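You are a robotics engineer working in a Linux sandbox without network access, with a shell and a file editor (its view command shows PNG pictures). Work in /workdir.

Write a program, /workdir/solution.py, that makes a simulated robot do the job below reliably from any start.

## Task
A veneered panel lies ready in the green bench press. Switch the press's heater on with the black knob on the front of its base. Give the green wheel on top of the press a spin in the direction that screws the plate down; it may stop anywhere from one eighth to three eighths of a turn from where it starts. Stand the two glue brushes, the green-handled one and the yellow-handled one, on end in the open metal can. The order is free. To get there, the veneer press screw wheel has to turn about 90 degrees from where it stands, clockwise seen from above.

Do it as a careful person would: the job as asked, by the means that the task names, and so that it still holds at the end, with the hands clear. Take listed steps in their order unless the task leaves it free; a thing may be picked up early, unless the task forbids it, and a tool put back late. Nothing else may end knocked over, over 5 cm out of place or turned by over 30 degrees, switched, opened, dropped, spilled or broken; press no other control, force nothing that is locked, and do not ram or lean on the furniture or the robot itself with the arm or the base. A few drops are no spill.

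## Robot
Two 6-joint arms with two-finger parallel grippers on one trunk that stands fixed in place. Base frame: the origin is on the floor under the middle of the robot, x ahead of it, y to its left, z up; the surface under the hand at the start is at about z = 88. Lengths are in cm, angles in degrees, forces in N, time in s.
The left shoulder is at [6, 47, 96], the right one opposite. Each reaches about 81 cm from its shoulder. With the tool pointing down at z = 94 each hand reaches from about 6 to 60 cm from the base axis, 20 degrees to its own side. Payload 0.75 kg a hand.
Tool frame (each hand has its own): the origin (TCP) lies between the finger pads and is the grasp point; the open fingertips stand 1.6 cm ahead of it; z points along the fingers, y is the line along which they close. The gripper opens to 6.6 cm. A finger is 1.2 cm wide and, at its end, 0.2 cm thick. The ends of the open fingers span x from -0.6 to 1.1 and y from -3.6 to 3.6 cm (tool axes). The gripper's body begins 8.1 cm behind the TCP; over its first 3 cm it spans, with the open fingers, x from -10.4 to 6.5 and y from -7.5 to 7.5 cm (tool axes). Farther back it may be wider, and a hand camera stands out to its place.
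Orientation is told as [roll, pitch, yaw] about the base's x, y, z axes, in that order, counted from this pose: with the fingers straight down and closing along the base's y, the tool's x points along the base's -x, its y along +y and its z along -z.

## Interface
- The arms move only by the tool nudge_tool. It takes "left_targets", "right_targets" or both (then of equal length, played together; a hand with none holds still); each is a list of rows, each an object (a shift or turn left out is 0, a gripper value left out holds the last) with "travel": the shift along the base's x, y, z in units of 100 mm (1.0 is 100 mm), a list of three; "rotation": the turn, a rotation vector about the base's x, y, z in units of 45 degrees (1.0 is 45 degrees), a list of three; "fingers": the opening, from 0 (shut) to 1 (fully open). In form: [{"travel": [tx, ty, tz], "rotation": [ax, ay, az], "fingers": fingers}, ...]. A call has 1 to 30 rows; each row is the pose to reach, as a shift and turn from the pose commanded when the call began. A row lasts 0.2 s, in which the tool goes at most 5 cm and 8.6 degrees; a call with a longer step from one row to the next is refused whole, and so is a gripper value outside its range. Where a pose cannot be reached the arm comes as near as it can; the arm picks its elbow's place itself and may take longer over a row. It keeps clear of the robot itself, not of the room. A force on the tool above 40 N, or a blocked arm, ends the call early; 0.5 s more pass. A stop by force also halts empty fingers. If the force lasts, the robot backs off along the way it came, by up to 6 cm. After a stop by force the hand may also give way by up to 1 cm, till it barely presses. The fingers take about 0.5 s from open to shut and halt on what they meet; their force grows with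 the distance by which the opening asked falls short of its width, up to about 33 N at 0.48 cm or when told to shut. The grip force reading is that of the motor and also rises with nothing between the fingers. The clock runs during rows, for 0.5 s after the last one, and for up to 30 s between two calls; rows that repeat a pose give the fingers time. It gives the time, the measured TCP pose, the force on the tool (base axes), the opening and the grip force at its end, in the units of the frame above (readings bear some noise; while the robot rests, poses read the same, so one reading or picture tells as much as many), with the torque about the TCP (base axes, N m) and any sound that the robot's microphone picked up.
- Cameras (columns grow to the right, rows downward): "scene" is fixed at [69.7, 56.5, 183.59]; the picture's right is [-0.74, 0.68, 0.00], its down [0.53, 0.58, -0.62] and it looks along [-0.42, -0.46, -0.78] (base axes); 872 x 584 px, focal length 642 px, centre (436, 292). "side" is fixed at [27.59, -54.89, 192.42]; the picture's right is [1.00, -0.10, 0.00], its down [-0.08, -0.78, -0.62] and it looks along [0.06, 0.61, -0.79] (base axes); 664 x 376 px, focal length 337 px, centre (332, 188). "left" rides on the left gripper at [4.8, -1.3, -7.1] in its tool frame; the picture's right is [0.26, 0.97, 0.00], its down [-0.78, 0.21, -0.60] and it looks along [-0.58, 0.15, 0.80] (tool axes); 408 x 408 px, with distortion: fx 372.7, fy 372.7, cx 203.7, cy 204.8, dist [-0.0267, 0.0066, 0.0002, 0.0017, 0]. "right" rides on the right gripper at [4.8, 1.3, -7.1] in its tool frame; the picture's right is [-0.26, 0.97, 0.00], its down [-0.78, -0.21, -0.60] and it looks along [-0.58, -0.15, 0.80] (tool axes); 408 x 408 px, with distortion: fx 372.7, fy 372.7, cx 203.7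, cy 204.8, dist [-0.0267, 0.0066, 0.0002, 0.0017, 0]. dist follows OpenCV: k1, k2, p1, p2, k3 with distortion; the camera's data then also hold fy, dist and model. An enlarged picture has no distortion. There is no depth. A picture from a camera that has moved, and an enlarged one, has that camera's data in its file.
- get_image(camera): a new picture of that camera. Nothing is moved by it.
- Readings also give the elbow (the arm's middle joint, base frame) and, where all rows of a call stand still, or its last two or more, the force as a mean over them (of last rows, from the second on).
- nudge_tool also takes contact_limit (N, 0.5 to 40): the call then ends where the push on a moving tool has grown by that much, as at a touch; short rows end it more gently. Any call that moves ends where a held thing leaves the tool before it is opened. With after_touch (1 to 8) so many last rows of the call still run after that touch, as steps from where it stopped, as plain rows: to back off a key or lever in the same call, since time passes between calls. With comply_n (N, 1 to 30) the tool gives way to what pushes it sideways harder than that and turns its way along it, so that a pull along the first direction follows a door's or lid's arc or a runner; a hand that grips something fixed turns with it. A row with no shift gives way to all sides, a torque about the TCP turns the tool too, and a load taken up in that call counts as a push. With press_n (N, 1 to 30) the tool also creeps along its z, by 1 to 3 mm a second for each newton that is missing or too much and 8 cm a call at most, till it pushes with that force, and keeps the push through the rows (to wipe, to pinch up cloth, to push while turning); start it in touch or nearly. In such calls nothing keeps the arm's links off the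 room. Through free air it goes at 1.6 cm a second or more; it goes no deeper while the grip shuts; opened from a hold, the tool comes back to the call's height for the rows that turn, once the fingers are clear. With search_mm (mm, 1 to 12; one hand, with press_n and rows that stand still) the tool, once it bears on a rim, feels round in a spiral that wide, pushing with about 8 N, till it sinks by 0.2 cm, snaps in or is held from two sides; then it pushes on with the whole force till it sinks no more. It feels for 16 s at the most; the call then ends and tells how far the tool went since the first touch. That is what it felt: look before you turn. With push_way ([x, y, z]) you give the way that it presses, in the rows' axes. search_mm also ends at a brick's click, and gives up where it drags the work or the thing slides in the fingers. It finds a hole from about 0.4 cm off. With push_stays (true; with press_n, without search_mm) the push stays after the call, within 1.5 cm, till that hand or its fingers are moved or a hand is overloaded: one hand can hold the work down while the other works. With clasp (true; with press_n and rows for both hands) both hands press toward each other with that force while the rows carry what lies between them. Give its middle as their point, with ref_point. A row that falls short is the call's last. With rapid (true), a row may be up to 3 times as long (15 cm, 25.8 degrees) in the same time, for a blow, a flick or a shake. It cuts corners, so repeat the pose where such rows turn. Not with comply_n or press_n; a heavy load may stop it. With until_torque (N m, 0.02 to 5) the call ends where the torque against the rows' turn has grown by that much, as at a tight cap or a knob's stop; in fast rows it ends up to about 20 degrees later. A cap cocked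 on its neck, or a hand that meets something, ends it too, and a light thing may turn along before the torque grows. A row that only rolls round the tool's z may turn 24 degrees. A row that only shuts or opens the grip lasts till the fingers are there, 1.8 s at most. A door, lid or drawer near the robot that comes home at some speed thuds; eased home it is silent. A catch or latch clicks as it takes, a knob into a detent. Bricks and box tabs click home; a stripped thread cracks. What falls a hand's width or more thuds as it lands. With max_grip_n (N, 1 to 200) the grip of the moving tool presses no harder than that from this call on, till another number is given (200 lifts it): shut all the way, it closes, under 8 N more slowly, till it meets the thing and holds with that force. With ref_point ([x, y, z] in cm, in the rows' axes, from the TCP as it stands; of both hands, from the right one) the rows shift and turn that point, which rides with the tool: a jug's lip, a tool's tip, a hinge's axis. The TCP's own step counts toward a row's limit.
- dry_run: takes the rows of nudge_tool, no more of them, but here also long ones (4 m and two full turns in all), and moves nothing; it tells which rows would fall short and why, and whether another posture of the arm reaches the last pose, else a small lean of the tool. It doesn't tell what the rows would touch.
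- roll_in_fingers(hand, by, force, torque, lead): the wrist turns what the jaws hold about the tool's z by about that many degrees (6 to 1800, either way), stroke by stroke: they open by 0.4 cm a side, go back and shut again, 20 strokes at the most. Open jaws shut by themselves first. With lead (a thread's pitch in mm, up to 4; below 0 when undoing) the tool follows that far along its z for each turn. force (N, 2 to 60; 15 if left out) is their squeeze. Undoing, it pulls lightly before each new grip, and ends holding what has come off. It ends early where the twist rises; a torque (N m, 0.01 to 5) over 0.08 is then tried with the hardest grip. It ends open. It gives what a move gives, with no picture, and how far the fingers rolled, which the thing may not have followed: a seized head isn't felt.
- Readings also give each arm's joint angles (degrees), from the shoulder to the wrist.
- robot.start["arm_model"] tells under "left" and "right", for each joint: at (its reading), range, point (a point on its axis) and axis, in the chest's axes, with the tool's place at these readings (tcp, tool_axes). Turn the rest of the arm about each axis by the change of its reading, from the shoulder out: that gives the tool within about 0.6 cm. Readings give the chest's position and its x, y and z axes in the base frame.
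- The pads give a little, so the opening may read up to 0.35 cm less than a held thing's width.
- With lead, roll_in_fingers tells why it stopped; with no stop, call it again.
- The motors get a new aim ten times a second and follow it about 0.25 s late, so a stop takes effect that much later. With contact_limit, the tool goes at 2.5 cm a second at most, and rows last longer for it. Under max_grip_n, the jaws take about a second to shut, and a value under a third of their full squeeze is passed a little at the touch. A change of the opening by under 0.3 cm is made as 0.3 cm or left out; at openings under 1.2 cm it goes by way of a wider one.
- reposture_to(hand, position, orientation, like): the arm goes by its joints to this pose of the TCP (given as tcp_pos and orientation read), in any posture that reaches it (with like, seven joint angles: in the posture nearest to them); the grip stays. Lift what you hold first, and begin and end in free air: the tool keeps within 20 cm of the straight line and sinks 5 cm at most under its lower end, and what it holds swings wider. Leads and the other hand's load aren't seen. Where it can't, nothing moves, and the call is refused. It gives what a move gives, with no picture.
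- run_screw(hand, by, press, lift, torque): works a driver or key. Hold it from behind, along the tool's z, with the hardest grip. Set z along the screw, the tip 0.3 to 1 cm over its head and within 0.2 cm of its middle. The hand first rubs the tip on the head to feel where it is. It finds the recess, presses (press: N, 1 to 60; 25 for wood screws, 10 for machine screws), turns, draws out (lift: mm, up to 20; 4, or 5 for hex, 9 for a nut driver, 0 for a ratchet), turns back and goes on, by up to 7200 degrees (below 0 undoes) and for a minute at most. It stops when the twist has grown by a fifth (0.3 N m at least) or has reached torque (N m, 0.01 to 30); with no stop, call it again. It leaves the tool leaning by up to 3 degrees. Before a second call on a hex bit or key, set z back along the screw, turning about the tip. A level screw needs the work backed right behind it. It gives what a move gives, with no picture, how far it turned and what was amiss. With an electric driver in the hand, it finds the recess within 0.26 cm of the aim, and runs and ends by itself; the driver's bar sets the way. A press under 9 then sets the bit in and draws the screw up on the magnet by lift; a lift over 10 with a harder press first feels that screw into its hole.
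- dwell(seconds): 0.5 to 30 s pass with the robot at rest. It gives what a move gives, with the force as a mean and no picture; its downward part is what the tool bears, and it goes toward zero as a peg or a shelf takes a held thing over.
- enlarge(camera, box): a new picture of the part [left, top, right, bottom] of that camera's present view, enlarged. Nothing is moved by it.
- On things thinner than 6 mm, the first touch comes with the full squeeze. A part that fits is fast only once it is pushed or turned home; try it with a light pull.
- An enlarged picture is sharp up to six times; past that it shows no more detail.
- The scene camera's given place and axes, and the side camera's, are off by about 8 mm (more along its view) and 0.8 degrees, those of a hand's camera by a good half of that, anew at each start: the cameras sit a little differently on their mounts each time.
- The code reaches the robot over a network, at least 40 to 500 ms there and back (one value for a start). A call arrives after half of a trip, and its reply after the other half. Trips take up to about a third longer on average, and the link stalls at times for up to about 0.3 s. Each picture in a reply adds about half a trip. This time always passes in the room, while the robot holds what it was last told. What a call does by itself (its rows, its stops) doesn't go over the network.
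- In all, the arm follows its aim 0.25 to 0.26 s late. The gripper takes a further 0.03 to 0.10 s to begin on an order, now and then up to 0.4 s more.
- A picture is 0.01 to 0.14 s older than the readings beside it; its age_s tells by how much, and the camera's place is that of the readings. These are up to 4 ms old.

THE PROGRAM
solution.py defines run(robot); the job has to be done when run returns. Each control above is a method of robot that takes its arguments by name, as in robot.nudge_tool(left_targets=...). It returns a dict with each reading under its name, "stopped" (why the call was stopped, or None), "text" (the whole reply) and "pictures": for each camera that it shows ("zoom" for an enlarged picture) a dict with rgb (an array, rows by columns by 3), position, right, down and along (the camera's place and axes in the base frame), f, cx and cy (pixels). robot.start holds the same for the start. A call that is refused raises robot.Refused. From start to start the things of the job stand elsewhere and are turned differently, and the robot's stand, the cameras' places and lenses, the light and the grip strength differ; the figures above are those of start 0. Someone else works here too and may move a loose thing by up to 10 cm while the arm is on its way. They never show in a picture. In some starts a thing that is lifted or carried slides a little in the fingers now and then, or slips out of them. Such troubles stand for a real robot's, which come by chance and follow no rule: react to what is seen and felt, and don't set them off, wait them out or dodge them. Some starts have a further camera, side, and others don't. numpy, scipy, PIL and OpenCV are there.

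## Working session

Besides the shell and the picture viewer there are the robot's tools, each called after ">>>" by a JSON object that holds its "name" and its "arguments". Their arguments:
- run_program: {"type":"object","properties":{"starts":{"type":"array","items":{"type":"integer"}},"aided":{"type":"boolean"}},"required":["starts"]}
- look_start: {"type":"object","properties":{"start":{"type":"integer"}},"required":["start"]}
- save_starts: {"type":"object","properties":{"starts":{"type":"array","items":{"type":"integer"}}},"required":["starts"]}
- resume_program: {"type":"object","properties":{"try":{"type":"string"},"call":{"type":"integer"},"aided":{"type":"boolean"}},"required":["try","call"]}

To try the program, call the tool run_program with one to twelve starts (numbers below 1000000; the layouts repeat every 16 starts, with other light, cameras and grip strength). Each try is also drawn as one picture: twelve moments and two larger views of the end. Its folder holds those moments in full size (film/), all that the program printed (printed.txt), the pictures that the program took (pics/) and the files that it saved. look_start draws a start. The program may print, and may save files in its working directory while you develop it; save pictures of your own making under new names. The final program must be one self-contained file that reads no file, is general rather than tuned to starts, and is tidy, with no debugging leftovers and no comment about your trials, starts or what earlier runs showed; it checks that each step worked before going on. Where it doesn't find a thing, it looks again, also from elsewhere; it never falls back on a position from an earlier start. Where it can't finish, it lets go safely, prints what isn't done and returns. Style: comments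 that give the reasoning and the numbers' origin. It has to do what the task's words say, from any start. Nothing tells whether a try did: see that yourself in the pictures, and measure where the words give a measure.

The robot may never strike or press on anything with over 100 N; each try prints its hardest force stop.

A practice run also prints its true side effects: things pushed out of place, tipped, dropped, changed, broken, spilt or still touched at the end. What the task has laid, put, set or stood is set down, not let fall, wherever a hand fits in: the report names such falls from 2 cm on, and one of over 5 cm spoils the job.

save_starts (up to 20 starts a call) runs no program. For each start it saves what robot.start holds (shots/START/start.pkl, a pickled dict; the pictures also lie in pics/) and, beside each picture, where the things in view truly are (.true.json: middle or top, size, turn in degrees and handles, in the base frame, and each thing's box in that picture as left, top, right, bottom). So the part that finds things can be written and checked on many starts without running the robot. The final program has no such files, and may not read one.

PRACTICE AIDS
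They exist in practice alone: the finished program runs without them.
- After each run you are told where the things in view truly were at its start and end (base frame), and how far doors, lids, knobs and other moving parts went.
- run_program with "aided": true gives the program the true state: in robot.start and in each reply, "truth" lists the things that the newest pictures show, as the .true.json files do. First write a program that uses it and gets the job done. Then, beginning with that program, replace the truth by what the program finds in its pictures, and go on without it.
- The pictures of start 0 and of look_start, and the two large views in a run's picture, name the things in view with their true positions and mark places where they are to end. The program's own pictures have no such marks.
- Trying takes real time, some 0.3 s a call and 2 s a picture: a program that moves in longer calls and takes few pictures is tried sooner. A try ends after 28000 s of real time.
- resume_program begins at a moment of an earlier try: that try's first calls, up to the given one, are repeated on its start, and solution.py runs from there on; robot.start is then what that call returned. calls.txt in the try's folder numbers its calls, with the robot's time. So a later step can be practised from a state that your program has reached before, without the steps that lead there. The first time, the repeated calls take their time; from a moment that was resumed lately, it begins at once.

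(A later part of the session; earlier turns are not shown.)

```bash
cd /workdir && cat mk.sh && wc -l src/*.py && cat src/a_head.py && cat src/d_job.py
```

```text
#!/bin/bash
cd /workdir; cat src/[a-y]_*.py > final.py
if [ "$1" = final ]; then cp final.py solution.py; else cat final.py src/z_dev.py > solution.py; echo "PARTS='${1:-wkb}'" >> solution.py; fi
python3 -m py_compile solution.py && wc -l solution.py
  133 src/a_head.py
  408 src/b_vision.py
  301 src/c_arm.py
  226 src/d_job.py
  456 src/e_brush.py
   72 src/z_dev.py
 1596 total
"""Turn the veneer press's wheel, switch its heater on and stand two glue brushes in the can.

The fixed cameras are a few centimetres off at the bench, and the hand lies up to 2 cm and
6 degrees from where its motors read it. So the fixed cameras only tell where to look. Each
grasp is aimed with the hand's own camera, from nearly the posture of the grasp, where the same
error lies on camera and fingers and drops out. Heights are found by touch.

Lengths are in cm, angles in degrees. A pose is (place of the TCP, matrix of the tool's axes).
"""
import functools
import operator
from collections import namedtuple

import cv2
import numpy as np

EX, EY, EZ = np.eye(3)
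RATING = operator.itemgetter(0)  # candidates are kept as (score or cost, thing)
BENCH = 88.0  # from the task

# Sizes of the things, measured in enlarged pictures.
WHEEL_Z, RIM_RADIUS, RIM_TUBE = 122.3, 10.2, 0.8  # middle line and half thickness of the rim
CRANK_RADIUS, CRANK_HEIGHT = 7.2, 5.5  # the wheel's black handle: from the hub, over the rim
KNOB_FROM_WHEEL = np.array([-15.0, 13.0, -30.7])  # to the middle of the knob's white plate
PLATE_HALF = 2.5
KNOB_FRONT = 2.7  # the knob's bar stands out this far from the plate
KNOB_ON = 45.0  # the pointer stands at -45 for off and at its stop, +45, for on
CAN_RADIUS, CAN_MOUTH = 6.0, 5.75  # outer and inner edge of the rim
CAN_FLOOR, CAN_TOP = BENCH + 0.5, BENCH + 11.0
BRUSH_LENGTH, HANDLE_LENGTH = 19.5, 13.0  # then 3 cm of ferrule and 3.5 cm of bristles
BRUSH_Z = BENCH + 0.6  # axis of a lying brush
HANDLE_HALF = {"green": 0.70, "yellow": 0.80}  # half the handles' widths
HANDLE_LEVEL = {"green": 0.15, "yellow": 0.7}  # a handle's layer is above this, wood's is below
HANDLE_HEIGHT, HANDLE_ROUND = 1.0, 0.35  # and the radius of their edges


class Trouble(Exception):
    """An attempt cannot go on; the text tells why."""


# ---------------------------------------------------------------------------------- geometry

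def turn(vector):
    """Matrix of a rotation vector in degrees."""
    return cv2.Rodrigues(np.radians(np.asarray(vector, float)))[0]


def turn_between(start, end):
    """Rotation vector, in degrees, that takes one set of axes to another."""
    return np.degrees(cv2.Rodrigues(end @ start.T)[0].ravel())


def unit(vectors):
    return vectors / np.linalg.norm(vectors, axis=-1, keepdims=True)


def heading(azimuth):
    """Level unit vector(s) for azimuth(s) counted from +x toward +y."""
    a = np.radians(azimuth)
    return np.stack([np.cos(a), np.sin(a), np.zeros_like(a)], -1)


def azimuth_of(vector):
    return np.degrees(np.arctan2(vector[1], vector[0]))


def wrap(angle):
    return (angle + 180) % 360 - 180


def at_height(point, z):
    return np.array([point[0], point[1], z])


def level_distance(a, b):
    return np.hypot(a[0] - b[0], a[1] - b[1])


def tool_axes(azimuth, tilt):
    """Fingers tilted from straight down toward an azimuth, the camera on their near side."""
    return turn(EZ * azimuth) @ turn(-EY * tilt) @ np.diag([-1.0, 1.0, -1.0])


def overhand_axes(azimuth, tilt):
    """The same with the camera on the far side, which is on top of tilted fingers."""
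    return tool_axes(azimuth, tilt) @ turn(EZ * 180)


def carried(pose, points):
    """Base-frame places of points that are given in the tool frame."""
    return pose[0] + points @ pose[1].T


def shifted(pose, by):
    return pose[0] + by, pose[1]


def lattice(xs, ys, zs):
    return np.array([(x, y, z) for x in xs for y in ys for z in zs], float)


def raster(centre, across, down, reach, step):
    """A square raster of points in the plane that two unit vectors span."""
    ticks = np.arange(-reach, reach + step / 2, step)
    return centre + ticks[None, :, None] * across + ticks[:, None, None] * down


# ------------------------------------------------------------------------- shape of the hand

# Sections of a finger as (z, x from, x to, y from, y to; y from its pad), and the hull of rail,
# camera, motor and wrist: from the task's figures and from pictures of the hand.
FINGER = ((1.6, -0.2, 0.85, 0.0, 0.15), (-0.5, -0.9, 1.3, 0.1, 0.95), (-2.5, -1.5, 1.9, 0.3, 1.8),
          (-5.0, -2.4, 2.7, 0.5, 2.6))
HAND_BODY = np.concatenate([
    lattice((-1.8, 2.0), np.linspace(-7.5, 7.5, 7), (-8.1, -10.8)),
    lattice((4.8, 6.5), (-2.5, 0.0, 2.5), (-7.0, -9.0)),
    lattice((-10.4,), (-2.2, 2.2), (-9.5,)), lattice((-11.8,), (-2.2, 2.2), (-12.0,)),
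    lattice((-7.0,), (-2.2, 2.2), (-11.3, -14.0)),
    lattice((-4.0, 3.0), (-3.5, 3.5), (-14.0, -18.0, -22.0))])
FULLY_OPEN = 6.6
PAD = np.array([0.3, 0.0, 1.1])  # middle of the fingertips' pads


def finger_points(opening, side):
    return np.array([(x, side * (opening / 2 + out), z) for z, x0, x1, y0, y1 in FINGER
                     for x in (x0, x1) for out in (y0, y1)])


@functools.lru_cache(None)
def hand_points(opening):
    return np.concatenate([finger_points(opening, 1), finger_points(opening, -1), HAND_BODY])


# -------------------------------------------------------------------------- the whole bench

def fixed_pictures(robot):
    return {name: Picture(robot.get_image(camera=name)["pictures"][name])
            for name in ("scene", "side") if name in robot.start["pictures"]}


def overviews(arm, room):
    """Pictures by camera: the fixed ones, these with the arm out of their way, then the hand's."""
    yield fixed_pictures(arm.robot)
    arm.travel(arm.home, room, FULLY_OPEN)
    yield fixed_pictures(arm.robot)
    for azimuth in arm.mirror * np.array([25, 55, 0]):
        place = arm.shoulder + 36 * heading(azimuth) + 44 * EZ  # higher than anything on the bench
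        arm.travel((place, overhand_axes(azimuth, 80)), room, FULLY_OPEN)
        yield {arm.side: arm.look()}


def agreed(findings, least_score):
    """Mean of the best-scoring place and of those that agree with it, or None."""
    best, best_score = max(findings, key=lambda entry: entry[1])
    if best_score < least_score:
        return None
    return np.mean([place for place, score in findings
                    if score >= least_score and level_distance(place, best) < 7], 0)


def spot_can(pictures, room):
    """Search all over the bench within reach for the can's dark mouth, and note its rough place."""
    can = agreed([find_circle(picture, "dark", np.array([48.0, -5.0, CAN_TOP]), 36,
                              CAN_MOUTH - 0.5, CAN_MOUTH + 0.2)
                  for picture in pictures.values()], 0.55)
    if can is not None:
        room.move_can(can)


def spot_things(arm, room):
    """Rough places of the press and the can, which the arms have to keep clear of."""
    for pictures in overviews(arm, room):
        if room.wheel is None:
            room.wheel = agreed([spot_wheel(picture) for picture in pictures.values()], 0.3)
        if room.can is None:
            spot_can(pictures, room)
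        if room.wheel is not None and room.can is not None:
            return
    raise Trouble("the press is not seen" if room.wheel is None else "the can is not seen")


# --------------------------------------------------------------------------------- the wheel

def wheel_state(arm, room):
    """Azimuth of the wheel's handle, and how far clockwise it has come since it was first seen."""
    for pictures in overviews(arm, room):
        now = {name: crank_azimuth(picture) for name, picture in pictures.items()}
        now = {name: azimuth for name, azimuth in now.items() if azimuth is not None}
        if not now:
            continue
        first = room.crank_start = room.crank_start or now
        start, azimuth = (azimuth_of(heading(list(seen.values())).sum(0)) for seen in (first, now))
        # A camera's own error is the same before and after, and drops out of the difference.
        changes = [wrap(first[name] - now[name]) for name in now if name in first]
        return azimuth, np.mean(changes or wrap(start - azimuth))
    raise Trouble("the wheel's handle is not seen")


def crank_pose(foot, dip, yaw, back=0.0):
    """The nearly level pose with the handle between the pads, or one on the way to that.

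    The camera is under the fingers here, so it has to dip more from afar to see the handle.
    """
    axes = tool_axes(yaw, 90 - dip - min(1.3 * back, 30 - dip))
    return foot + (3.8 + 0.25 * back) * EZ - back * heading(yaw) - axes @ [0.3, 0, 0.3], axes


def crank_arc(foot, start, by):
    """Places of the handle's foot as the wheel turns clockwise; the arm trails by 7 degrees."""
    azimuths = start - np.linspace(0, by + 7, CALL_ROWS)
    return foot + CRANK_RADIUS * (heading(azimuths) - heading(start))


def crank_poses(arm, arc, dip, yaw):
    """The poses along an arc, as far as the arm reaches them."""
    poses = [crank_pose(foot, dip, yaw) for foot in arc]
    while len(poses) > 1 and arm.strain(*poses) == np.inf:
        poses.pop()
    return poses


def plan_crank(arm, arc):
    """The tool's dip and yaw that reach the most of an arc with the least strain."""
    options = []
    for dip in (15, 10, 5):
        for yaw in (-20, -30, -10):
            poses = crank_poses(arm, arc, dip, yaw)
            options.append((arm.strain(*poses) + abs(yaw + 20) / 10 + 0.6 * (len(arc) - len(poses)),
                            dip, yaw))
    cost, dip, yaw = min(options)
    if cost == np.inf:
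        raise Trouble("the wheel's handle is out of reach")
    return dip, yaw


def approach_crank(arm, room, expected, dip, yaw):
    """Find the handle from afar, from several places if need be, and come near. Gives its foot."""
    for aside, back in ((0, 13), (0, 17), (5, 15), (-5, 15)):
        guess = expected + aside * heading(yaw + 90)
        arm.travel(crank_pose(guess, dip, yaw, back), room, FULLY_OPEN)
        far = find_crank(arm.look(), guess, 4.5)
        if far is not None:
            break
    else:
        raise Trouble("the hand does not see the wheel's handle")
    far = far - 0.6 * heading(yaw) + 0.3 * EZ  # from afar, blur makes it seem smaller and farther
    arm.go(crank_pose(far, dip, yaw, 5.5), rest=1)
    # Here the hand's error is nearly that of the grip, but the rim may hide the handle's foot.
    near = find_crank(arm.look(), far, 2.4)
    return near if near is not None and abs((near - far) @ heading(yaw)) < 1.2 else far


def crank_stroke(arm, room, start, by):
    """Take the handle lightly, so that it can turn in the fingers, and lead it clockwise."""
    expected = room.wheel + CRANK_RADIUS * heading(start)
    dip, yaw = plan_crank(arm, crank_arc(expected, start, by))
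    foot = approach_crank(arm, room, expected, dip, yaw)
    poses = crank_poses(arm, crank_arc(foot, start, by), dip, yaw)
    if arm.follow([shifted(poses[0], 0.4 * EZ)], step=1.5):  # the arm sags by that much
        arm.set_fingers(0, max_grip_n=10)
        if 1.0 < arm.opening < 2.5:  # the handle is 1.8 cm thick
            arm.follow(poses[1:])
        arm.set_fingers(FULLY_OPEN, max_grip_n=200)
    # Upward first, for the roots of the open fingers could catch inside the wheel's rim.
    arm.follow([shifted(arm.pose, 2.8 * EZ - 2.2 * heading(yaw))], step=1.0)
    arm.go(crank_pose(arm.pose[0] - 4 * EZ, dip, yaw, 12), step=2.0)


def turn_wheel(arm, room):
    azimuth, turned = wheel_state(arm, room)
    if turned < 62:
        crank_stroke(arm, room, azimuth, 90 - turned)
        azimuth, turned = wheel_state(arm, room)
    # The task allows 45 to 135 degrees; the rest is left for the error of the two measurements.
    if not 62 <= turned < 125:
        raise Trouble(f"it has turned by {turned:.0f} degrees")


# ---------------------------------------------------------------------------------- the knob

def knob_pose(plate, axes, angle, back=0.0, up=0.0):
    """The pads on the sides of the knob's bar, when its pointer stands at that angle.

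    The fingers come steeply from above, which keeps the hand's body off the bench, and the
    whole hand swings about the knob's axis. Steeper than this, the grip's motor would touch the
    platen; flatter, the wrist would pass through straight, where the arm sticks.
    """
    tool = axes @ turn(EX * angle) @ tool_axes(0, 36)
    return plate - (KNOB_FRONT - 0.85 + back) * axes[:, 0] + up * EZ - tool @ (PAD - 0.1 * EZ), tool


def see_knob(arm, plate, axes):
    picture = arm.look()
    seen = find_plate(picture, plate, axes)
    if seen is None:
        raise Trouble("the knob's plate is not seen")
    return seen[0], seen[1], pointer_angle(picture, *seen)


def approach_knob(arm, room):
    """Find the plate from afar, from several places if need be."""
    expected = at_height(room.wheel, WHEEL_Z) + KNOB_FROM_WHEEL
    for aside, back, up in [(0, 8, 5), (0, 12, 8)] + [(aside, 11, 7) for aside in (6, -6, 12, -12)]:
        guess = expected + aside * EY
        arm.travel(knob_pose(guess, np.eye(3), 0, back, up), room, FULLY_OPEN)
        seen = find_plate(arm.look(), guess, np.eye(3))
        if seen is not None:
            return seen
    raise Trouble("the heater's knob is not seen")


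def twist_knob(arm, plate, axes, start):
    """Grip the bar at its present angle and turn it to its stop."""
    # The hand's error changes by over a centimetre as it swings, so the plate's place is taken
    # at three angles, and the turn follows a parabola through these.
    angles, places = (KNOB_ON, 0.0, -KNOB_ON), []
    for angle in angles:
        arm.go(knob_pose(plate, axes, angle, 3.5, 1.2))
        plate, axes, _ = see_knob(arm, plate, axes)
        places.append(plate)
    parabola = np.polyfit(angles, places, 2)

    def drift(angle):
        return np.array([angle ** 2 - start ** 2, angle - start, 0]) @ parabola

    plate = plate - drift(-KNOB_ON)
    arm.go(knob_pose(plate, axes, start, 3.5, 1.2), knob_pose(plate, axes, start, 1.5, 0.3),
           opening=4.6)
    plate, axes, _ = see_knob(arm, plate, axes)
    for _ in range(4):
        arm.follow([knob_pose(plate, axes, start)], step=0.7, rest=1)
        plate, axes, _ = see_knob(arm, plate, axes)
        if np.linalg.norm(arm.pose[0] - knob_pose(plate, axes, start)[0]) < 0.3:
            break
    arm.set_fingers(0)
    if 0.5 < arm.opening < 1.5:  # the bar is 1 cm thick
        arm.follow([knob_pose(plate + drift(angle), axes, angle)
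                    for angle in np.linspace(start, KNOB_ON + 1, 30)[1:]], rest=1)
    arm.set_fingers(3.3)
    place, tool = arm.pose
    arm.follow([(place - 3.5 * axes[:, 0] + 1.2 * EZ, tool)])
    return plate + drift(0.0), axes


def switch_heater(arm, room):
    plate, axes = approach_knob(arm, room)
    for attempt in range(5):
        arm.go(knob_pose(plate, axes, 0, 4.5, 2), opening=FULLY_OPEN)
        plate, axes, pointer = see_knob(arm, plate, axes)
        if pointer is None:
            raise Trouble("the knob's pointer is not seen")
        if pointer > KNOB_ON - 6:
            arm.go(knob_pose(plate, axes, 0, 10, 10))
            return
        if attempt < 4:
            plate, axes = twist_knob(arm, plate, axes, max(pointer, -KNOB_ON))
    raise Trouble("the knob does not stay on")
```

```bash
cd /workdir && cat src/c_arm.py
```

```text
# ------------------------------------------------------------------------------ what is where

def gap_to_cylinder(points, axis, radius, bottom, top):
    out = np.hypot(points[:, 0] - axis[0], points[:, 1] - axis[1]) - radius
    over = np.maximum(points[:, 2] - top, bottom - points[:, 2])
    return (np.hypot(np.maximum(out, 0), np.maximum(over, 0))
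            + np.minimum(np.maximum(out, over), 0)).min()


def gap_to_box(points, half_x, half_y, top):
    out = np.c_[abs(points[:, :2]) - [half_x, half_y], points[:, 2] - top]
    return (np.linalg.norm(np.maximum(out, 0), axis=1) + np.minimum(out.max(1), 0)).min()


def gap_to_brush(points, brush):
    along = np.clip((points - brush.centre) @ brush.way, -BRUSH_LENGTH / 2, BRUSH_LENGTH / 2)
    return np.linalg.norm(points - brush.centre - along[:, None] * brush.way, axis=1).min() - 0.9


class Room:
    """The latest known places of the things, and how far points are from them."""

    def __init__(self):
        self.wheel = None
        self.crank_start = None  # azimuth of the wheel's handle in each camera, before it is turned
        self.can = None
        self.lying = {}
        self.standing = {}
        self.seen_standing = set()

    def move_can(self, place):
        """Note a new place of the can; what stands in it goes along."""
        place = at_height(place, CAN_TOP)
        self.standing = {colour: Brush(brush.centre + place - self.can, brush.way)
                         for colour, brush in self.standing.items()}
        self.can = place

    def press_gap(self, points):
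        if self.wheel is None:
            return np.inf
        local = points - at_height(self.wheel, 0)
        # Base, platen, frame, and the wheel with its handle.
        return min(gap_to_box(local, 15, 19, 96), gap_to_box(local, 13, 15, 105),
                   gap_to_box(local, 3.5, 20.5, 121),
                   gap_to_cylinder(points, self.wheel, 11.2, 120.5, 129))

    def can_gap(self, points):
        if self.can is None:
            return np.inf
        return gap_to_cylinder(points, self.can, CAN_RADIUS, 0, CAN_TOP)

    def standing_gap(self, points):
        return min((gap_to_brush(points, brush) for brush in self.standing.values()),
                   default=np.inf)

    def gap(self, points):
        return min(self.press_gap(points), self.can_gap(points), self.standing_gap(points))


# -------------------------------------------------------------------------------------- arms

# From robot.start["arm_model"]: lengths of upper arm, forearm and hand, the angle by which the
# upper arm leads its joint's reading, and the ranges of the six joints.
UPPER_ARM, FOREARM, HAND, LEAD = 30.59, 30.0, 20.0, 11.27
JOINT_LOW = np.array([-175, -104, 2, -175, -105, -175.0])
JOINT_HIGH = np.array([175, 70, 178, 175, 126, 175.0])
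ROW_SHIFT, ROW_TURN, CALL_ROWS = 3.5, 7.5, 30  # a row may take 5 cm and 8.6 degrees
NOTHING = np.zeros((0, 3))


class Arm:
    """Kinematics, moves and the camera of one arm."""

    def __init__(self, robot, side):
        self.robot, self.side = robot, side
        self.mirror = 1 if side == "right" else -1
        self.shoulder = np.array([6.0, -47.0 * self.mirror, 96.0])
        self.reply = robot.start
        self.home = self.pose
        self.load = NOTHING  # points of what the fingers hold, in the tool frame
        self.finger_views = [(Picture(robot.start["pictures"][side]), self.pose)]
        self.camera_shift = camera_shift(self.finger_views)

    @property
    def pose(self):
        roll, pitch, yaw = self.reply[self.side + "_orientation"]
        axes = turn(EZ * yaw) @ turn(EY * pitch) @ turn(EX * roll) @ tool_axes(0, 0)
        return np.array(self.reply[self.side + "_tcp_pos"], float), axes

    @property
    def joints(self):
        return np.array(self.reply[self.side + "_joint angles"], float)[[0, 1, 3, 4, 5, 6]]

    @property
    def opening(self):
        return self.reply[self.side + "_grip_width"]

    def pose_at(self, q):
        upper, fore = np.radians([q[1] + LEAD, q[1] + q[2]])
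        swing = turn(EZ * q[0] * self.mirror)
        axes = (swing @ turn(EY * (q[1] + q[2])) @ turn(EZ * q[3] * self.mirror)
                @ turn(EY * q[4]) @ turn(EZ * q[5] * self.mirror))
        wrist = swing @ [UPPER_ARM * np.sin(upper) + FOREARM * np.sin(fore), 0,
                         UPPER_ARM * np.cos(upper) + FOREARM * np.cos(fore)]
        return self.shoulder + wrist + HAND * axes[:, 2], axes

    def forearm(self, q):
        """Points on the underside and the flanks of the forearm, which is about 8 cm thick."""
        upper, fore = np.radians([q[1] + LEAD, q[1] + q[2]])
        axis = (UPPER_ARM * np.array([np.sin(upper), 0, np.cos(upper)])
                + np.linspace(0, FOREARM, 9)[:, None, None] * [np.sin(fore), 0, np.cos(fore)])
        points = axis + 4 * np.array([EY, -EY, [np.cos(fore), 0, -np.sin(fore)]])
        return self.shoulder + points.reshape(-1, 3) @ turn(EZ * q[0] * self.mirror).T

    def forearm_gap(self, room, *poses):
        return room.gap(np.concatenate([self.forearm(self.joints_for(pose)) for pose in poses]))

    def joints_for(self, pose):
        """Joint angles with the elbow up and the wrist bent as at the start, or None."""
        wrist = pose[0] - HAND * pose[1][:, 2] - self.shoulder
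        span = np.linalg.norm(wrist)
        if not 5 < span < UPPER_ARM + FOREARM:
            return None
        swing = azimuth_of(wrist)
        upper = np.degrees(
            np.arctan2(np.hypot(wrist[0], wrist[1]), wrist[2])
            - np.arccos((UPPER_ARM ** 2 + span ** 2 - FOREARM ** 2) / (2 * UPPER_ARM * span)))
        bend = np.degrees(
            np.arccos((span ** 2 - UPPER_ARM ** 2 - FOREARM ** 2) / (2 * UPPER_ARM * FOREARM)))
        rest = (turn(EZ * swing) @ turn(EY * (upper + bend))).T @ pose[1]
        q = np.array([swing * self.mirror, upper - LEAD, bend + LEAD,
                      self.mirror * azimuth_of(rest[:, 2]),
                      np.degrees(np.arccos(np.clip(rest[2, 2], -1, 1))),
                      self.mirror * azimuth_of([-rest[2, 0], rest[2, 1]])])
        return q if min((q - JOINT_LOW).min(), (JOINT_HIGH - q).min()) > 5 else None

    def strain(self, *poses):
        """How awkward a run of poses is: 0 is easy, infinite is out of reach.

        A stretched elbow turns the joints' friction into large force readings, and a straight
        wrist has to spin round for small moves.
        """
        qs = [self.joints_for(pose) for pose in poses]
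        if any(q is None or q[2] < 33 or q[4] < 10 for q in qs):
            return np.inf
        leap = abs(np.diff(qs, axis=0)).max(initial=0)
        if leap > 90:
            return np.inf
        return leap / 60 + max(max(0, 55 - q[2]) / 10 + max(0, 30 - q[4]) / 10
                               + max(0, q[4] - 112) / 10 + max(0, abs(q[3]) - 140) / 15
                               + max(0, abs(q[5]) - 155) / 10 for q in qs)

    def follow(self, poses, opening=None, rest=0, step=ROW_SHIFT, **options):
        """Go through poses; False if the robot stopped on the way.

        Rows count from the last command, and are given here from the measured pose. So what the
        soft joints fell short by is added to the command.
        """
        path = [self.pose]
        for place, axes in poses:
            last_place, last_axes = path[-1]
            shift, swing = place - last_place, turn_between(last_axes, axes)
            count = int(max(np.linalg.norm(shift) / step, np.linalg.norm(swing) / ROW_TURN)) + 1
            path += [(last_place + shift * k / count, turn(swing * k / count) @ last_axes)
                     for k in range(1, count + 1)]
        path += [path[-1]] * rest
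        for first in range(0, len(path) - 1, CALL_ROWS):
            base_place, base_axes = path[first]
            rows = [{"travel": ((place - base_place) / 10).tolist(),
                     "rotation": (turn_between(base_axes, axes) / 45).tolist()}
                    for place, axes in path[first + 1:first + 1 + CALL_ROWS]]
            if opening is not None:
                rows[0]["fingers"] = min(1.0, opening / FULLY_OPEN)
            self.reply = self.robot.nudge_tool(**{self.side + "_targets": rows}, **options)
            if self.reply["stopped"]:
                return False
        return True

    def go(self, *poses, **options):
        """A move through free air, where a stop means trouble, and so does falling far short."""
        if not self.follow(poses, **options):
            raise Trouble(self.reply["stopped"])
        if np.linalg.norm(self.pose[0] - poses[-1][0]) > 5:  # the soft joints explain up to 4 cm
            raise Trouble("the arm did not get there")

    def settle(self, pose, within):
        for _ in range(3):
            if np.linalg.norm(self.pose[0] - pose[0]) > within:
                self.go(pose, step=1.0, rest=1)

    def set_fingers(self, opening, **options):
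        """A stop on force halts empty fingers part way, which would pass for a grip: ask again."""
        for _ in range(3):
            if self.follow([self.pose], opening, rest=2, **options):
                return

    def travel(self, pose, room, opening=None):
        """A long move, even in the joints, and bowed out where that would pass too near things."""
        start, end = self.joints, self.joints_for(pose)
        if end is None:
            raise Trouble("out of reach")
        hull = np.concatenate([hand_points(FULLY_OPEN), self.load])

        def joint_path(bow, count):
            t = np.linspace(0, 1, count)[:, None]
            return start + t * (end - start) + 4 * t * (1 - t) * bow

        def gap(q):
            if min((q - JOINT_LOW).min(), (JOINT_HIGH - q).min(), q[2] - 25, q[4] - 5) < 0:
                return -np.inf
            points = carried(self.pose_at(q), hull)
            over_clutter = points[:, 2].min() - BENCH - 8
            return min(room.gap(np.concatenate([points, self.forearm(q)])), over_clutter)

        wanted = min(4.0, gap(start), gap(end)) - 0.5
        bows = np.random.default_rng(0).normal(size=(150, 6)) * [15, 15, 15, 25, 15, 25]
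        best = (-np.inf, np.zeros(6))
        for bow in bows * np.linspace(0, 1.2, len(bows))[:, None]:
            least = min(gap(q) for q in joint_path(bow, 25)[1:-1])
            best = max(best, (least, bow), key=RATING)
            if least >= wanted:
                break
        poses = [self.pose]
        for between in map(self.pose_at, joint_path(best[1], 300)):
            if (np.linalg.norm(between[0] - poses[-1][0]) > 0.85 * ROW_SHIFT
                    or np.linalg.norm(turn_between(poses[-1][1], between[1])) > 0.85 * ROW_TURN):
                poses.append(between)
        self.go(*poses[1:], pose, opening=opening)

    def snap(self):
        """A picture of the hand's camera, with that camera's true place."""
        data = self.robot.get_image(camera=self.side)["pictures"][self.side]
        if len(self.finger_views) < 3 and self.opening > FULLY_OPEN - 0.1:
            self.finger_views.append((Picture(data), self.pose))
            self.camera_shift = camera_shift(self.finger_views)
        return Picture(data, self.pose[1] @ self.camera_shift)

    def blanked(self, picture):
        """The picture without the fingers and what they hold."""
        for points in (finger_points(self.opening, 1), finger_points(self.opening, -1), self.load):
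            if len(points):
                picture.hide(carried(self.pose, points))
        return picture

    def look(self):
        return self.blanked(self.snap())

    def aimed(self, target, axes, sight, distance):
        """The pose with these axes whose camera sees a place along a line of the tool frame."""
        camera = np.array([4.8, 1.3 * self.mirror, -7.1])  # from the task
        return target - axes @ (camera + distance * unit(sight)), axes

    def view_pose(self, target, room, views):
        """The easiest free pose that shows a place between the open fingertips, or None.

        views are the tool's axes to choose from, the best first.
        """
        sight = np.array([-0.48, -0.14 * self.mirror, 0.87])
        options = []
        for rank, axes in enumerate(views):
            for nearer in (0.0, 4.0, 8.0):
                pose = self.aimed(target, axes, sight, 37 - nearer)
                strain, points = self.strain(pose), carried(pose, hand_points(FULLY_OPEN))
                if strain < np.inf and min(room.gap(points), self.forearm_gap(room, pose),
                                           points[:, 2].min() - BENCH - 8) > 4:
                    options.append((strain + 0.7 * rank + nearer / 4, pose))
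        return min(options, key=RATING, default=(np.inf, None))[1]

    def withdraw(self):
        """Loosen the grip and leave whatever the hand is near, back along the fingers."""
        self.load = NOTHING
        self.set_fingers(max(self.opening, 3.3), max_grip_n=200)
        place, axes = self.pose
        self.follow([(place - 8 * axes[:, 2] + 2 * EZ, axes)], step=1.5)

    def park(self, room):
        """Back to where the arm started; if the way is barred, it stays clear where it is."""
        try:
            if np.linalg.norm(self.pose[0] - self.home[0]) > 3:
                self.travel(self.home, room, FULLY_OPEN)
        except Trouble:
            self.withdraw()

    def unload(self, newtons):
        """Ease a downward push. The arm yields 1 mm a newton; its friction keeps it in place."""
        self.follow([shifted(self.pose, 0.1 * newtons * EZ)])

    def feel_down(self, depth):
        """Creep down until the hand bears on something; False if it finds nothing that deep.

        The joints' friction would set off a stop on force, whereas pressing leaves it out.
        """
        start = self.pose[0][2]
        while start - self.pose[0][2] < depth:
            before = self.pose[0][2]
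            self.follow([self.pose], rest=7, press_n=6, push_way=[0, 0, -1])
            if before - self.pose[0][2] < 0.2:
                return True
        return False
```

```bash
cd /workdir && cat src/e_brush.py
```

```text
# ------------------------------------------------------------------ planning a brush's move

# A brush is gripped `length` from the end that will be its foot: sign is +1 where that is the
# bristles. The fingers tilt toward the foot, so that they point a little down, not up, once the
# brush is upright; they may also lean sideways, away from something near. The hand comes in
# along the brush, `slope` cm for each cm down, so that the camera sees all of it.
Grip = namedtuple("Grip", "sign length tilt lean slope")
Placing = namedtuple("Placing", "cost azimuth look hover inside down brush")
GRASP_OPENING = 5.0
LOOK_HEIGHTS, LIFT = (15.0, 7.0, 2.5), 13.0


def grasp_pose(brush, grip, height=0.0):
    """The pose that grips a lying brush, or the one that much higher on the way to it."""
    foot = grip.sign * unit(at_height(brush.way, 0))
    leaning = turn(foot * grip.lean)
    axes = leaning @ tool_axes(azimuth_of(foot), grip.tilt)
    point = brush.centre + grip.sign * brush.way * (BRUSH_LENGTH / 2 - grip.length)
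    back = grip.slope * max(0.0, height - LOOK_HEIGHTS[-1])
    return point - axes @ PAD + height * leaning[:, 2] - back * foot, axes


def lift_pose(brush, grip, height):
    """Straight up from the grip, so that a brush that slips falls back to where it lay."""
    return grasp_pose(brush, grip._replace(slope=0), height)


def foot_way(grip):
    """Direction from the pads to the held brush's foot, in the tool frame."""
    return turn(EY * grip.tilt) @ -EX


def held_points(grip):
    along = np.linspace(grip.length - BRUSH_LENGTH, grip.length, 10)[:, None] * foot_way(grip)
    return (PAD + along[:, None] + lattice((-0.6, 0.6), (-0.9, 0.9), (-0.4, 0.4))).reshape(-1, 3)


def can_look_pose(arm, can, azimuth, grip):
    """A pose with the can in the upper corner of the picture, which a held brush leaves free."""
    sight = np.array([-0.4, 0.22 * arm.mirror, 1.0])
    place, axes = arm.aimed(can, overhand_axes(azimuth, 56), sight, 33)
    lowest = carried((place, axes), held_points(grip))[:, 2].min()
    return place + max(0.0, CAN_TOP + 3 - lowest) * EZ, axes


def plan_placing(arm, room, grip, azimuths=None, shunned=()):
    """The easiest way to stand a brush that is held so, or None.

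    The can's floor is slippery: a foot slides off when the brush leans by more than about 18
    degrees. So the brush goes in near the middle and is then set against the rim, with its foot
    on the same side, where it leans by 9 degrees.
    """
    hull = hand_points(GRASP_OPENING)
    if azimuths is None:
        swings = np.array([-75, -60, -45, -32, -20, -10, 10, 20, 32, 45, 60, 75])
        azimuths = azimuth_of(room.can - arm.shoulder) + swings
    # Leaning sideways is best, since the opening finger then lowers the brush. Leaning far away
    # from the hand is the last choice, for fingers that would otherwise have to point upward.
    stands = ((90, 2.9, 0), (-90, 2.9, 0), (45, 2.9, 0.4), (-45, 2.9, 0.4), (0, 2.9, 0.8),
              (135, 2.9, 1), (-135, 2.9, 1), (0, -1.0, 4))
    options = []
    for azimuth in azimuths:
        upright = overhand_axes(azimuth, 90 - grip.tilt)
        look = can_look_pose(arm, room.can, azimuth, grip)
        if (any(abs(azimuth - other) < 15 for other in shunned)
                or room.gap(carried(look, np.concatenate([hull, held_points(grip)]))) < 1.5):
            continue
        for side, foot_out, stand_cost in stands:
            outward = heading(azimuth + side)
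            foot = at_height(room.can, CAN_FLOOR) + foot_out * outward
            up = unit(room.can + 4.6 * outward - foot)
            axes = turn(unit(np.cross(EZ, up)) * np.degrees(np.arccos(up[2]))) @ upright
            down = foot + grip.length * up - axes @ PAD, axes
            inside = shifted(down, 3.5 * EZ - 2.0 * outward * (foot_out > 0))
            hover = shifted(inside, (CAN_TOP - CAN_FLOOR + 1.3) * EZ)
            strain = arm.strain(look, hover, down)
            if strain == np.inf:
                continue
            low, middle, high = (carried(pose, hull) for pose in (down, inside, hover))
            gap = min(room.can_gap(low), low[:, 2].min() - BENCH - 4,
                      room.press_gap(np.concatenate([low, high])) - 2,
                      arm.forearm_gap(room, look, down))
            if gap < 0.7:
                continue
            brush = Brush(foot + BRUSH_LENGTH / 2 * up, -grip.sign * up)
            swept = np.concatenate([brush_points(brush) + pose[0] - down[0]
                                    for pose in (down, inside, shifted(inside, 5 * EZ), hover)])
            hand_gap = room.standing_gap(np.concatenate([low, low - 6 * axes[:, 2], middle]))
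            # Its top should stay out of the way to a brush that is still to be taken, and it should
            # not be carried toward the bench's edge, where it could fall to the floor.
            free = min((level_distance(foot + BRUSH_LENGTH * up, other.centre)
                        for other in room.lying.values()), default=np.inf)
            # The can has to be free to give way a little when the brush meets its rim.
            play = room.press_gap((room.can + CAN_RADIUS * outward - 8 * EZ)[None])
            cost = (strain + stand_cost + 1.5 * max(0, 2.5 - gap) + 2 * max(0, 3 - hand_gap)
                    + 1.5 * max(0, 2.5 - room.standing_gap(swept)) + 0.15 * max(0, 22 - free)
                    + 0.06 * max(0, room.can[0] - look[0][0]) + max(0, 3 - play))
            options.append(Placing(cost, azimuth, look, hover, inside, down, brush))
    return min(options, key=lambda placing: placing.cost, default=None)


def grip_options(arm, room, brush):
    """All grips that the arm reaches and that keep the hand off the things nearby, with costs."""
    hull = hand_points(GRASP_OPENING)
    fingers = len(hull) - len(HAND_BODY)
    # At 14.5 cm the pads lie on the handle or on the ferrule, and stay 4 cm over the can's rim.
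    lengths = ((1, 14.5, 0), (-1, 14.5, 0), (1, 16.5, 0.8), (1, 12.5, 1.5), (-1, 12.3, 1.5))
    tilts = ((30, 0), (20, 0.3), (38, 0.6), (10, 0.8), (0, 1.5), (-10, 2.5))
    for sign, length, length_cost in lengths:
        for tilt, tilt_cost in tilts:
            full_slope = np.tan(np.radians(tilt + 7)) + 0.35
            for lean in (0, 10, -10, 20, -20, 28, -28):
                for share, slope_cost in ((1, 0), (0.5, 0.7), (0, 1.5)):
                    grip = Grip(sign, length, tilt, lean, share * full_slope)
                    way_in = [grasp_pose(brush, grip, height) for height in LOOK_HEIGHTS + (0,)]
                    way_in += [lift_pose(brush, grip, height) for height in (7, LIFT)]
                    strain = arm.strain(*way_in)
                    if strain == np.inf:
                        continue
                    arm_gap = arm.forearm_gap(room, *way_in) - 1
                    way_in += [grasp_pose(brush, grip, height) for height in (11, 4.7)]
                    points = np.array([carried(pose, hull) for pose in way_in])
                    body_gap = points[:, fingers:, 2].min() - BENCH - 1.5
                    points = points.reshape(-1, 3)
                    gap = min(room.gap(points), room.press_gap(points) - 1.5, body_gap, arm_gap,
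                              *(gap_to_brush(points, other) + 1.5 for other in room.lying.values()))
                    if gap > 0.3:
                        yield (strain + length_cost + tilt_cost + slope_cost + (lean / 12) ** 2
                               + 2 * max(0, 3 - gap)), grip


def plan_grip(arm, room, brush):
    """The grip that is easiest for taking the brush and standing it together, or None."""
    placings, best = {}, (np.inf, None)
    for cost, grip in sorted(grip_options(arm, room, brush)):
        if cost >= best[0]:
            break
        key = grip.length, grip.tilt
        if key not in placings:
            placings[key] = plan_placing(arm, room, grip)
        if placings[key] is not None and cost + placings[key].cost < best[0]:
            best = cost + placings[key].cost, grip
    return best[1]


# ------------------------------------------------------------------------------- the brushes

def survey_brush(arm, room, colour, guess):
    """Look at a place from above, and from other sides if need be, for that brush; or None."""
    for swing in (0, 0, 30, -30, 60, -60):
        guess = at_height(guess, BRUSH_Z)
        azimuth = azimuth_of(guess - arm.shoulder) + swing
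        pose = arm.view_pose(guess, room, [tool_axes(azimuth, tilt) for tilt in range(0, 61, 10)])
        if pose is None:
            continue
        arm.travel(pose, room, FULLY_OPEN)
        picture = arm.look()
        # Taken from the same picture, the can and the other brush share this brush's error.
        can = find_can(picture, room.can, 12)
        if can is not None:
            room.move_can(can)
        mouth = (room.can if can is None else can) + CAN_RADIUS * heading(np.arange(0, 360, 20.0))
        picture.hide(np.concatenate([mouth, mouth - (CAN_TOP - BENCH) * EZ]))
        for other in set(HANDLE_HALF) - {colour} - set(room.standing):
            rough, score = spot_brush(picture, other, guess, 20)
            if score > 0.25:
                room.lying[other] = rough
        rough, score = spot_brush(picture, colour, guess, 20)
        if score < 0.2:
            return None
        brush = fit_brush(picture, colour, rough)
        if brush is not None and abs(brush.centre[2] - BRUSH_Z) < 3:
            brush, sureness = pointed_brush(picture, brush)
            if sureness > 0.6 and level_distance(brush.centre, guess) < 12:
                return brush
        guess = rough.centre
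    return None


def places_to_look(arm, room, colour):
    """Where the brush was, then where the fixed cameras suggest, then the whole bench."""
    if colour in room.lying:
        yield room.lying.pop(colour).centre
    arm.travel(arm.home, room, FULLY_OPEN)
    pictures = fixed_pictures(arm.robot)
    spot_can(pictures, room)
    hints = [spot_brush(picture, colour, np.array([48.0, -18.0, BRUSH_Z]), 32)
             for picture in pictures.values()]
    for rough, score in sorted(hints, key=lambda hint: -hint[1]):
        if score > 0.2:
            yield rough.centre
    for reach, azimuths in ((42, (35, 5, 65)), (60, (60, 35, 10))):
        for azimuth in azimuths:
            yield arm.shoulder + reach * heading(arm.mirror * azimuth)


def find_brush(arm, room, colour):
    for guess in places_to_look(arm, room, colour):
        brush = survey_brush(arm, room, colour, guess)
        if brush is not None:
            room.standing.pop(colour, None)
            return brush
    raise Trouble("it is not seen on the bench")


def holds(arm):
    return 0.6 < arm.opening < 2.4  # handles and ferrules are 1.4 to 1.8 cm wide


def see_again(arm, colour, brush, doubt):
    """The brush as the hand sees it now, or None if it lies farther off than doubt explains."""
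    picture, rough = arm.look(), brush
    if doubt > 4:  # too far for the outline alone to find its way
        rough = spot_brush(picture, colour, at_height(brush.centre, BRUSH_Z), 8)[0]
        rough = rough if rough.way @ brush.way > 0 else reversed_brush(rough)
    seen = fit_brush(picture, colour, rough)
    if (seen is None or level_distance(seen.centre, brush.centre) > doubt
            or seen.way @ brush.way < np.cos(np.radians(15))):
        return None
    return seen


def pick_brush(arm, room, colour, brush, grip):
    """Come down on the brush, looking at it all the way, and lift it. Returns the pose over it."""
    arm.travel(grasp_pose(brush, grip, LOOK_HEIGHTS[0]), room, FULLY_OPEN)
    for height, doubt in zip(LOOK_HEIGHTS + (0,), (7.0, 3.5, 2.5, 2.0)):
        if height == 0:
            arm.settle(grasp_pose(brush, grip, 2.0), 0.4)
            arm.feel_down(5.0)
        elif height < LOOK_HEIGHTS[0]:
            arm.go(grasp_pose(brush, grip, height), opening=GRASP_OPENING, step=2.0)
        seen = see_again(arm, colour, brush, doubt)
        if seen is None:
            arm.go(*[grasp_pose(brush, grip, above) for above in LOOK_HEIGHTS[::-1]
                     if above >= height], step=2.0)
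            raise Trouble("it does not lie where it was seen")
        brush = seen
    # The lower of the wide open fingers touches first, so the hand sinks again as they narrow.
    # Pressed on the wood in full, the tips could stick there as they slide.
    arm.unload(3)
    arm.set_fingers(2.6)
    arm.feel_down(1.5)
    arm.unload(3)
    arm.set_fingers(0)
    if not holds(arm):
        arm.set_fingers(GRASP_OPENING)
        arm.go(lift_pose(brush, grip, LIFT))
        raise Trouble("the fingers missed it")
    arm.load = held_points(grip)
    over = shifted(arm.pose, LIFT * EZ)
    arm.go(lift_pose(brush, grip, LIFT), step=1.5)
    return over


def lay_back(arm, room, over):
    """Put the held brush down where it was taken from."""
    arm.travel(over, room)
    arm.settle(over, 0.5)
    arm.feel_down(LIFT + 3)
    arm.unload(6)
    arm.set_fingers(3.0)
    arm.load = NOTHING
    arm.go(over)


def look_past_brush(arm, colour, grip):
    """A picture with the held brush blanked, and the grip with the tilt that it has now.

    The brush can only swing between the pads. The camera looks along it, so the place where the
    handle's colour ends tells the angle, however the brush has slid lengthwise.
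    """
    if not holds(arm):
        raise Trouble("it slipped out of the fingers")
    picture = arm.snap()
    tilts = grip.tilt + np.arange(-70.0, 45.0)
    end = [grip.length - (BRUSH_LENGTH - HANDLE_LENGTH) * (grip.sign > 0), 0, HANDLE_HEIGHT / 2]
    points = np.array([PAD - turn(EY * tilt) @ end for tilt in tilts])
    points = points + np.linspace(-0.6, 0.6, 7)[:, None, None] * EY
    shows = (picture.read(colour, carried(arm.pose, points)) > HANDLE_LEVEL[colour]).sum(0) >= 2
    # The stretch without colour has to be long, or a finger's shadow would pass for the end.
    steps = [shows[k:k + 12].mean() - shows[k - 25:k].mean() for k in range(25, len(tilts) - 12)]
    tilt = tilts[25 + np.argmax(steps)] - 0.5
    # The ferrule's edge is only 8 cm away, and tells the angle less finely than the far butt.
    if max(steps) > 0.75 and abs(tilt - grip.tilt) > (7 if grip.sign > 0 else 0):
        grip = grip._replace(tilt=tilt)
    arm.load = held_points(grip)
    return arm.blanked(picture), grip


def grey_around(picture, place):
    """Whether the inside of the can shows around a place, rather than the bench.

    Red exceeds blue by up to 30 levels in the can, and by 60 or more on the wood.
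    """
    wood = picture.read("wood", raster(place, EX, EY, 3.0, 0.25)).ravel()
    return seen_mean(np.sign(42 - wood), 0.03) > -0.2


def lower_into_can(arm, room, colour, grip, placing, sure):
    """Bring the brush's foot to the can's floor; False, and over the can again, if that fails.

    The can may have been moved since the look, so its inside has to show around the foot,
    unless two looks have made sure of its place.
    """
    hover = placing.hover
    arm.travel(hover, room)
    arm.settle(hover, 2.0)
    picture, now = look_past_brush(arm, colour, grip)
    if abs(now.tilt - grip.tilt) > 7 or not (sure or grey_around(picture, room.can)):
        return False
    # By touch, until the foot is 2 cm or more under the rim.
    on_rim = arm.feel_down(arm.pose[0][2] - hover[0][2] + 6.8)
    if not on_rim and arm.follow([placing.inside], step=1.0):
        picture, _ = look_past_brush(arm, colour, grip)
        if sure or grey_around(picture, at_height(room.can, CAN_FLOOR + 3.5)):
            beside = shifted(placing.down, 3.0 * EZ)
            arm.follow([beside], step=0.5)
            arm.settle(beside, 0.6)
            if arm.feel_down(8.0) and holds(arm):
                return True
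    arm.go((at_height(arm.pose[0], hover[0][2]), hover[1]), step=1.5)
    return False


def let_go(arm, up):
    """Lower the brush onto the rim with the opening finger, then draw back from it."""
    arm.unload(6)  # or the hand would sag onto the rim once it no longer bears on the brush
    place, axes = arm.pose
    for opening in (2.2, 3.2, 4.4, 5.5, FULLY_OPEN):
        arm.set_fingers(opening)
    arm.load = NOTHING
    place = place + 1.2 * axes[:, 1] * (axes[:, 1] @ unit(at_height(up, 0)))
    arm.follow([(place, axes), (place - 2.5 * axes[:, 2], axes)], step=0.5)
    arm.follow([(place - 7 * axes[:, 2] + rise * EZ, axes) for rise in (0, 9)], step=2.0)


def stand_brush(arm, room, colour, grip):
    """Carry the held brush to the can, look at both, and stand it in there."""
    blind, looks = [], 0
    for _ in range(7):
        placing = plan_placing(arm, room, grip, shunned=blind) or plan_placing(arm, room, grip)
        if placing is None:
            raise Trouble("the can is out of reach")
        arm.travel(placing.look, room)
        planned = grip
        picture, grip = look_past_brush(arm, colour, grip)
        can = find_can(picture, room.can, 12)
        if can is None:
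            blind.append(placing.azimuth)
            spot_can(fixed_pictures(arm.robot), room)
            looks = 0
            continue
        moved = level_distance(can, room.can)
        room.move_can(can)
        # Only a look from a posture that suits the can's place and the brush's tilt is exact.
        if moved > 4 or abs(grip.tilt - planned.tilt) > 12:
            looks = 0
            continue
        looks = looks + 1 if moved < 1.5 else 1
        placing = plan_placing(arm, room, grip, [placing.azimuth])
        if placing is not None and lower_into_can(arm, room, colour, grip, placing, looks > 1):
            let_go(arm, -grip.sign * placing.brush.way)
            room.standing[colour] = placing.brush
            return
    raise Trouble("it cannot be brought into the can")


def see_into_can(arm, room):
    """Note which brushes stand in the can; look from other sides while one is missed there."""
    room.seen_standing = set()
    overhand, underhand = (overhand_axes, (40, 50, 60, 70)), (tool_axes, (0, 10, 20))
    for swing, (axes, tilts) in ((20, overhand), (0, underhand), (50, overhand), (-30, underhand)):
        azimuth = azimuth_of(room.can - arm.shoulder) + swing
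        pose = arm.view_pose(room.can, room, [axes(azimuth, tilt) for tilt in tilts])
        if pose is None:
            continue
        arm.travel(pose, room, FULLY_OPEN)
        picture = arm.look()
        can = find_can(picture, room.can, 12)
        if can is None:
            spot_can(fixed_pictures(arm.robot), room)
            continue
        room.move_can(can)
        for colour in set(HANDLE_HALF) - room.seen_standing:
            brush = find_standing(picture, colour, can)
            if brush is not None:
                room.standing[colour] = Brush(brush.centre + room.can - can, brush.way)
                room.seen_standing.add(colour)
                room.lying.pop(colour, None)
        if room.seen_standing == set(room.standing):
            return


def move_brush(arm, room, colour):
    """Stand one brush in the can, unless it has been seen standing there."""
    if colour in room.standing and colour not in room.seen_standing:
        see_into_can(arm, room)
    if colour in room.seen_standing:
        return
    brush = find_brush(arm, room, colour)
    grip = plan_grip(arm, room, brush)
    over = None
    try:
        if grip is None:
            raise Trouble("no grip reaches it")
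        over = pick_brush(arm, room, colour, brush, grip)
        stand_brush(arm, room, colour, grip)
    except Trouble:
        room.lying[colour] = brush
        if len(arm.load):
            arm.set_fingers(0)
            if holds(arm):
                lay_back(arm, room, over or shifted(arm.pose, 2 * EZ))
            else:  # it fell under the hand: onto the bench, or into the can
                room.lying[colour] = Brush(at_height(arm.pose[0], BRUSH_Z), brush.way)
                arm.withdraw()
                see_into_can(arm, room)
        raise
    see_into_can(arm, room)
    if colour not in room.seen_standing:
        raise Trouble("it is not seen standing in the can")


# ------------------------------------------------------------------------------------ the job

def achieved(name, step, tries, arm, room):
    """Try a step until it works, drawing back after each trouble, and park the arm."""
    done = False
    for _ in range(tries):
        try:
            step(arm, room)
            done = True
            break
        except (Trouble, arm.robot.Refused) as trouble:
            print(f"Trouble in {name}: {trouble}")
            arm.withdraw()
    arm.park(room)
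    return done


def run(robot):
    left, right, room = Arm(robot, "left"), Arm(robot, "right"), Room()
    if not achieved("finding the press and the can", spot_things, 1, left, room):
        achieved("finding the press and the can", spot_things, 1, right, room)
    done = {}
    for name, step, tries in (("turning the wheel", turn_wheel, 5),
                              ("switching the heater on", switch_heater, 3)):
        done[name] = room.wheel is not None and achieved(name, step, tries, left, room)
    # The second round finds nothing to do, unless a brush was in the other's way or came out again.
    names = {colour: f"standing the {colour} brush in the can" for colour in HANDLE_HALF}
    for colour in list(names) * 2:
        if room.can is not None and colour not in room.seen_standing:
            achieved(names[colour], functools.partial(move_brush, colour=colour), 4, right, room)
    done.update({name: colour in room.seen_standing for colour, name in names.items()})
    undone = [name for name in done if not done[name]]
    print("Not done: " + ", ".join(undone) if undone else "The whole job is done.")
```

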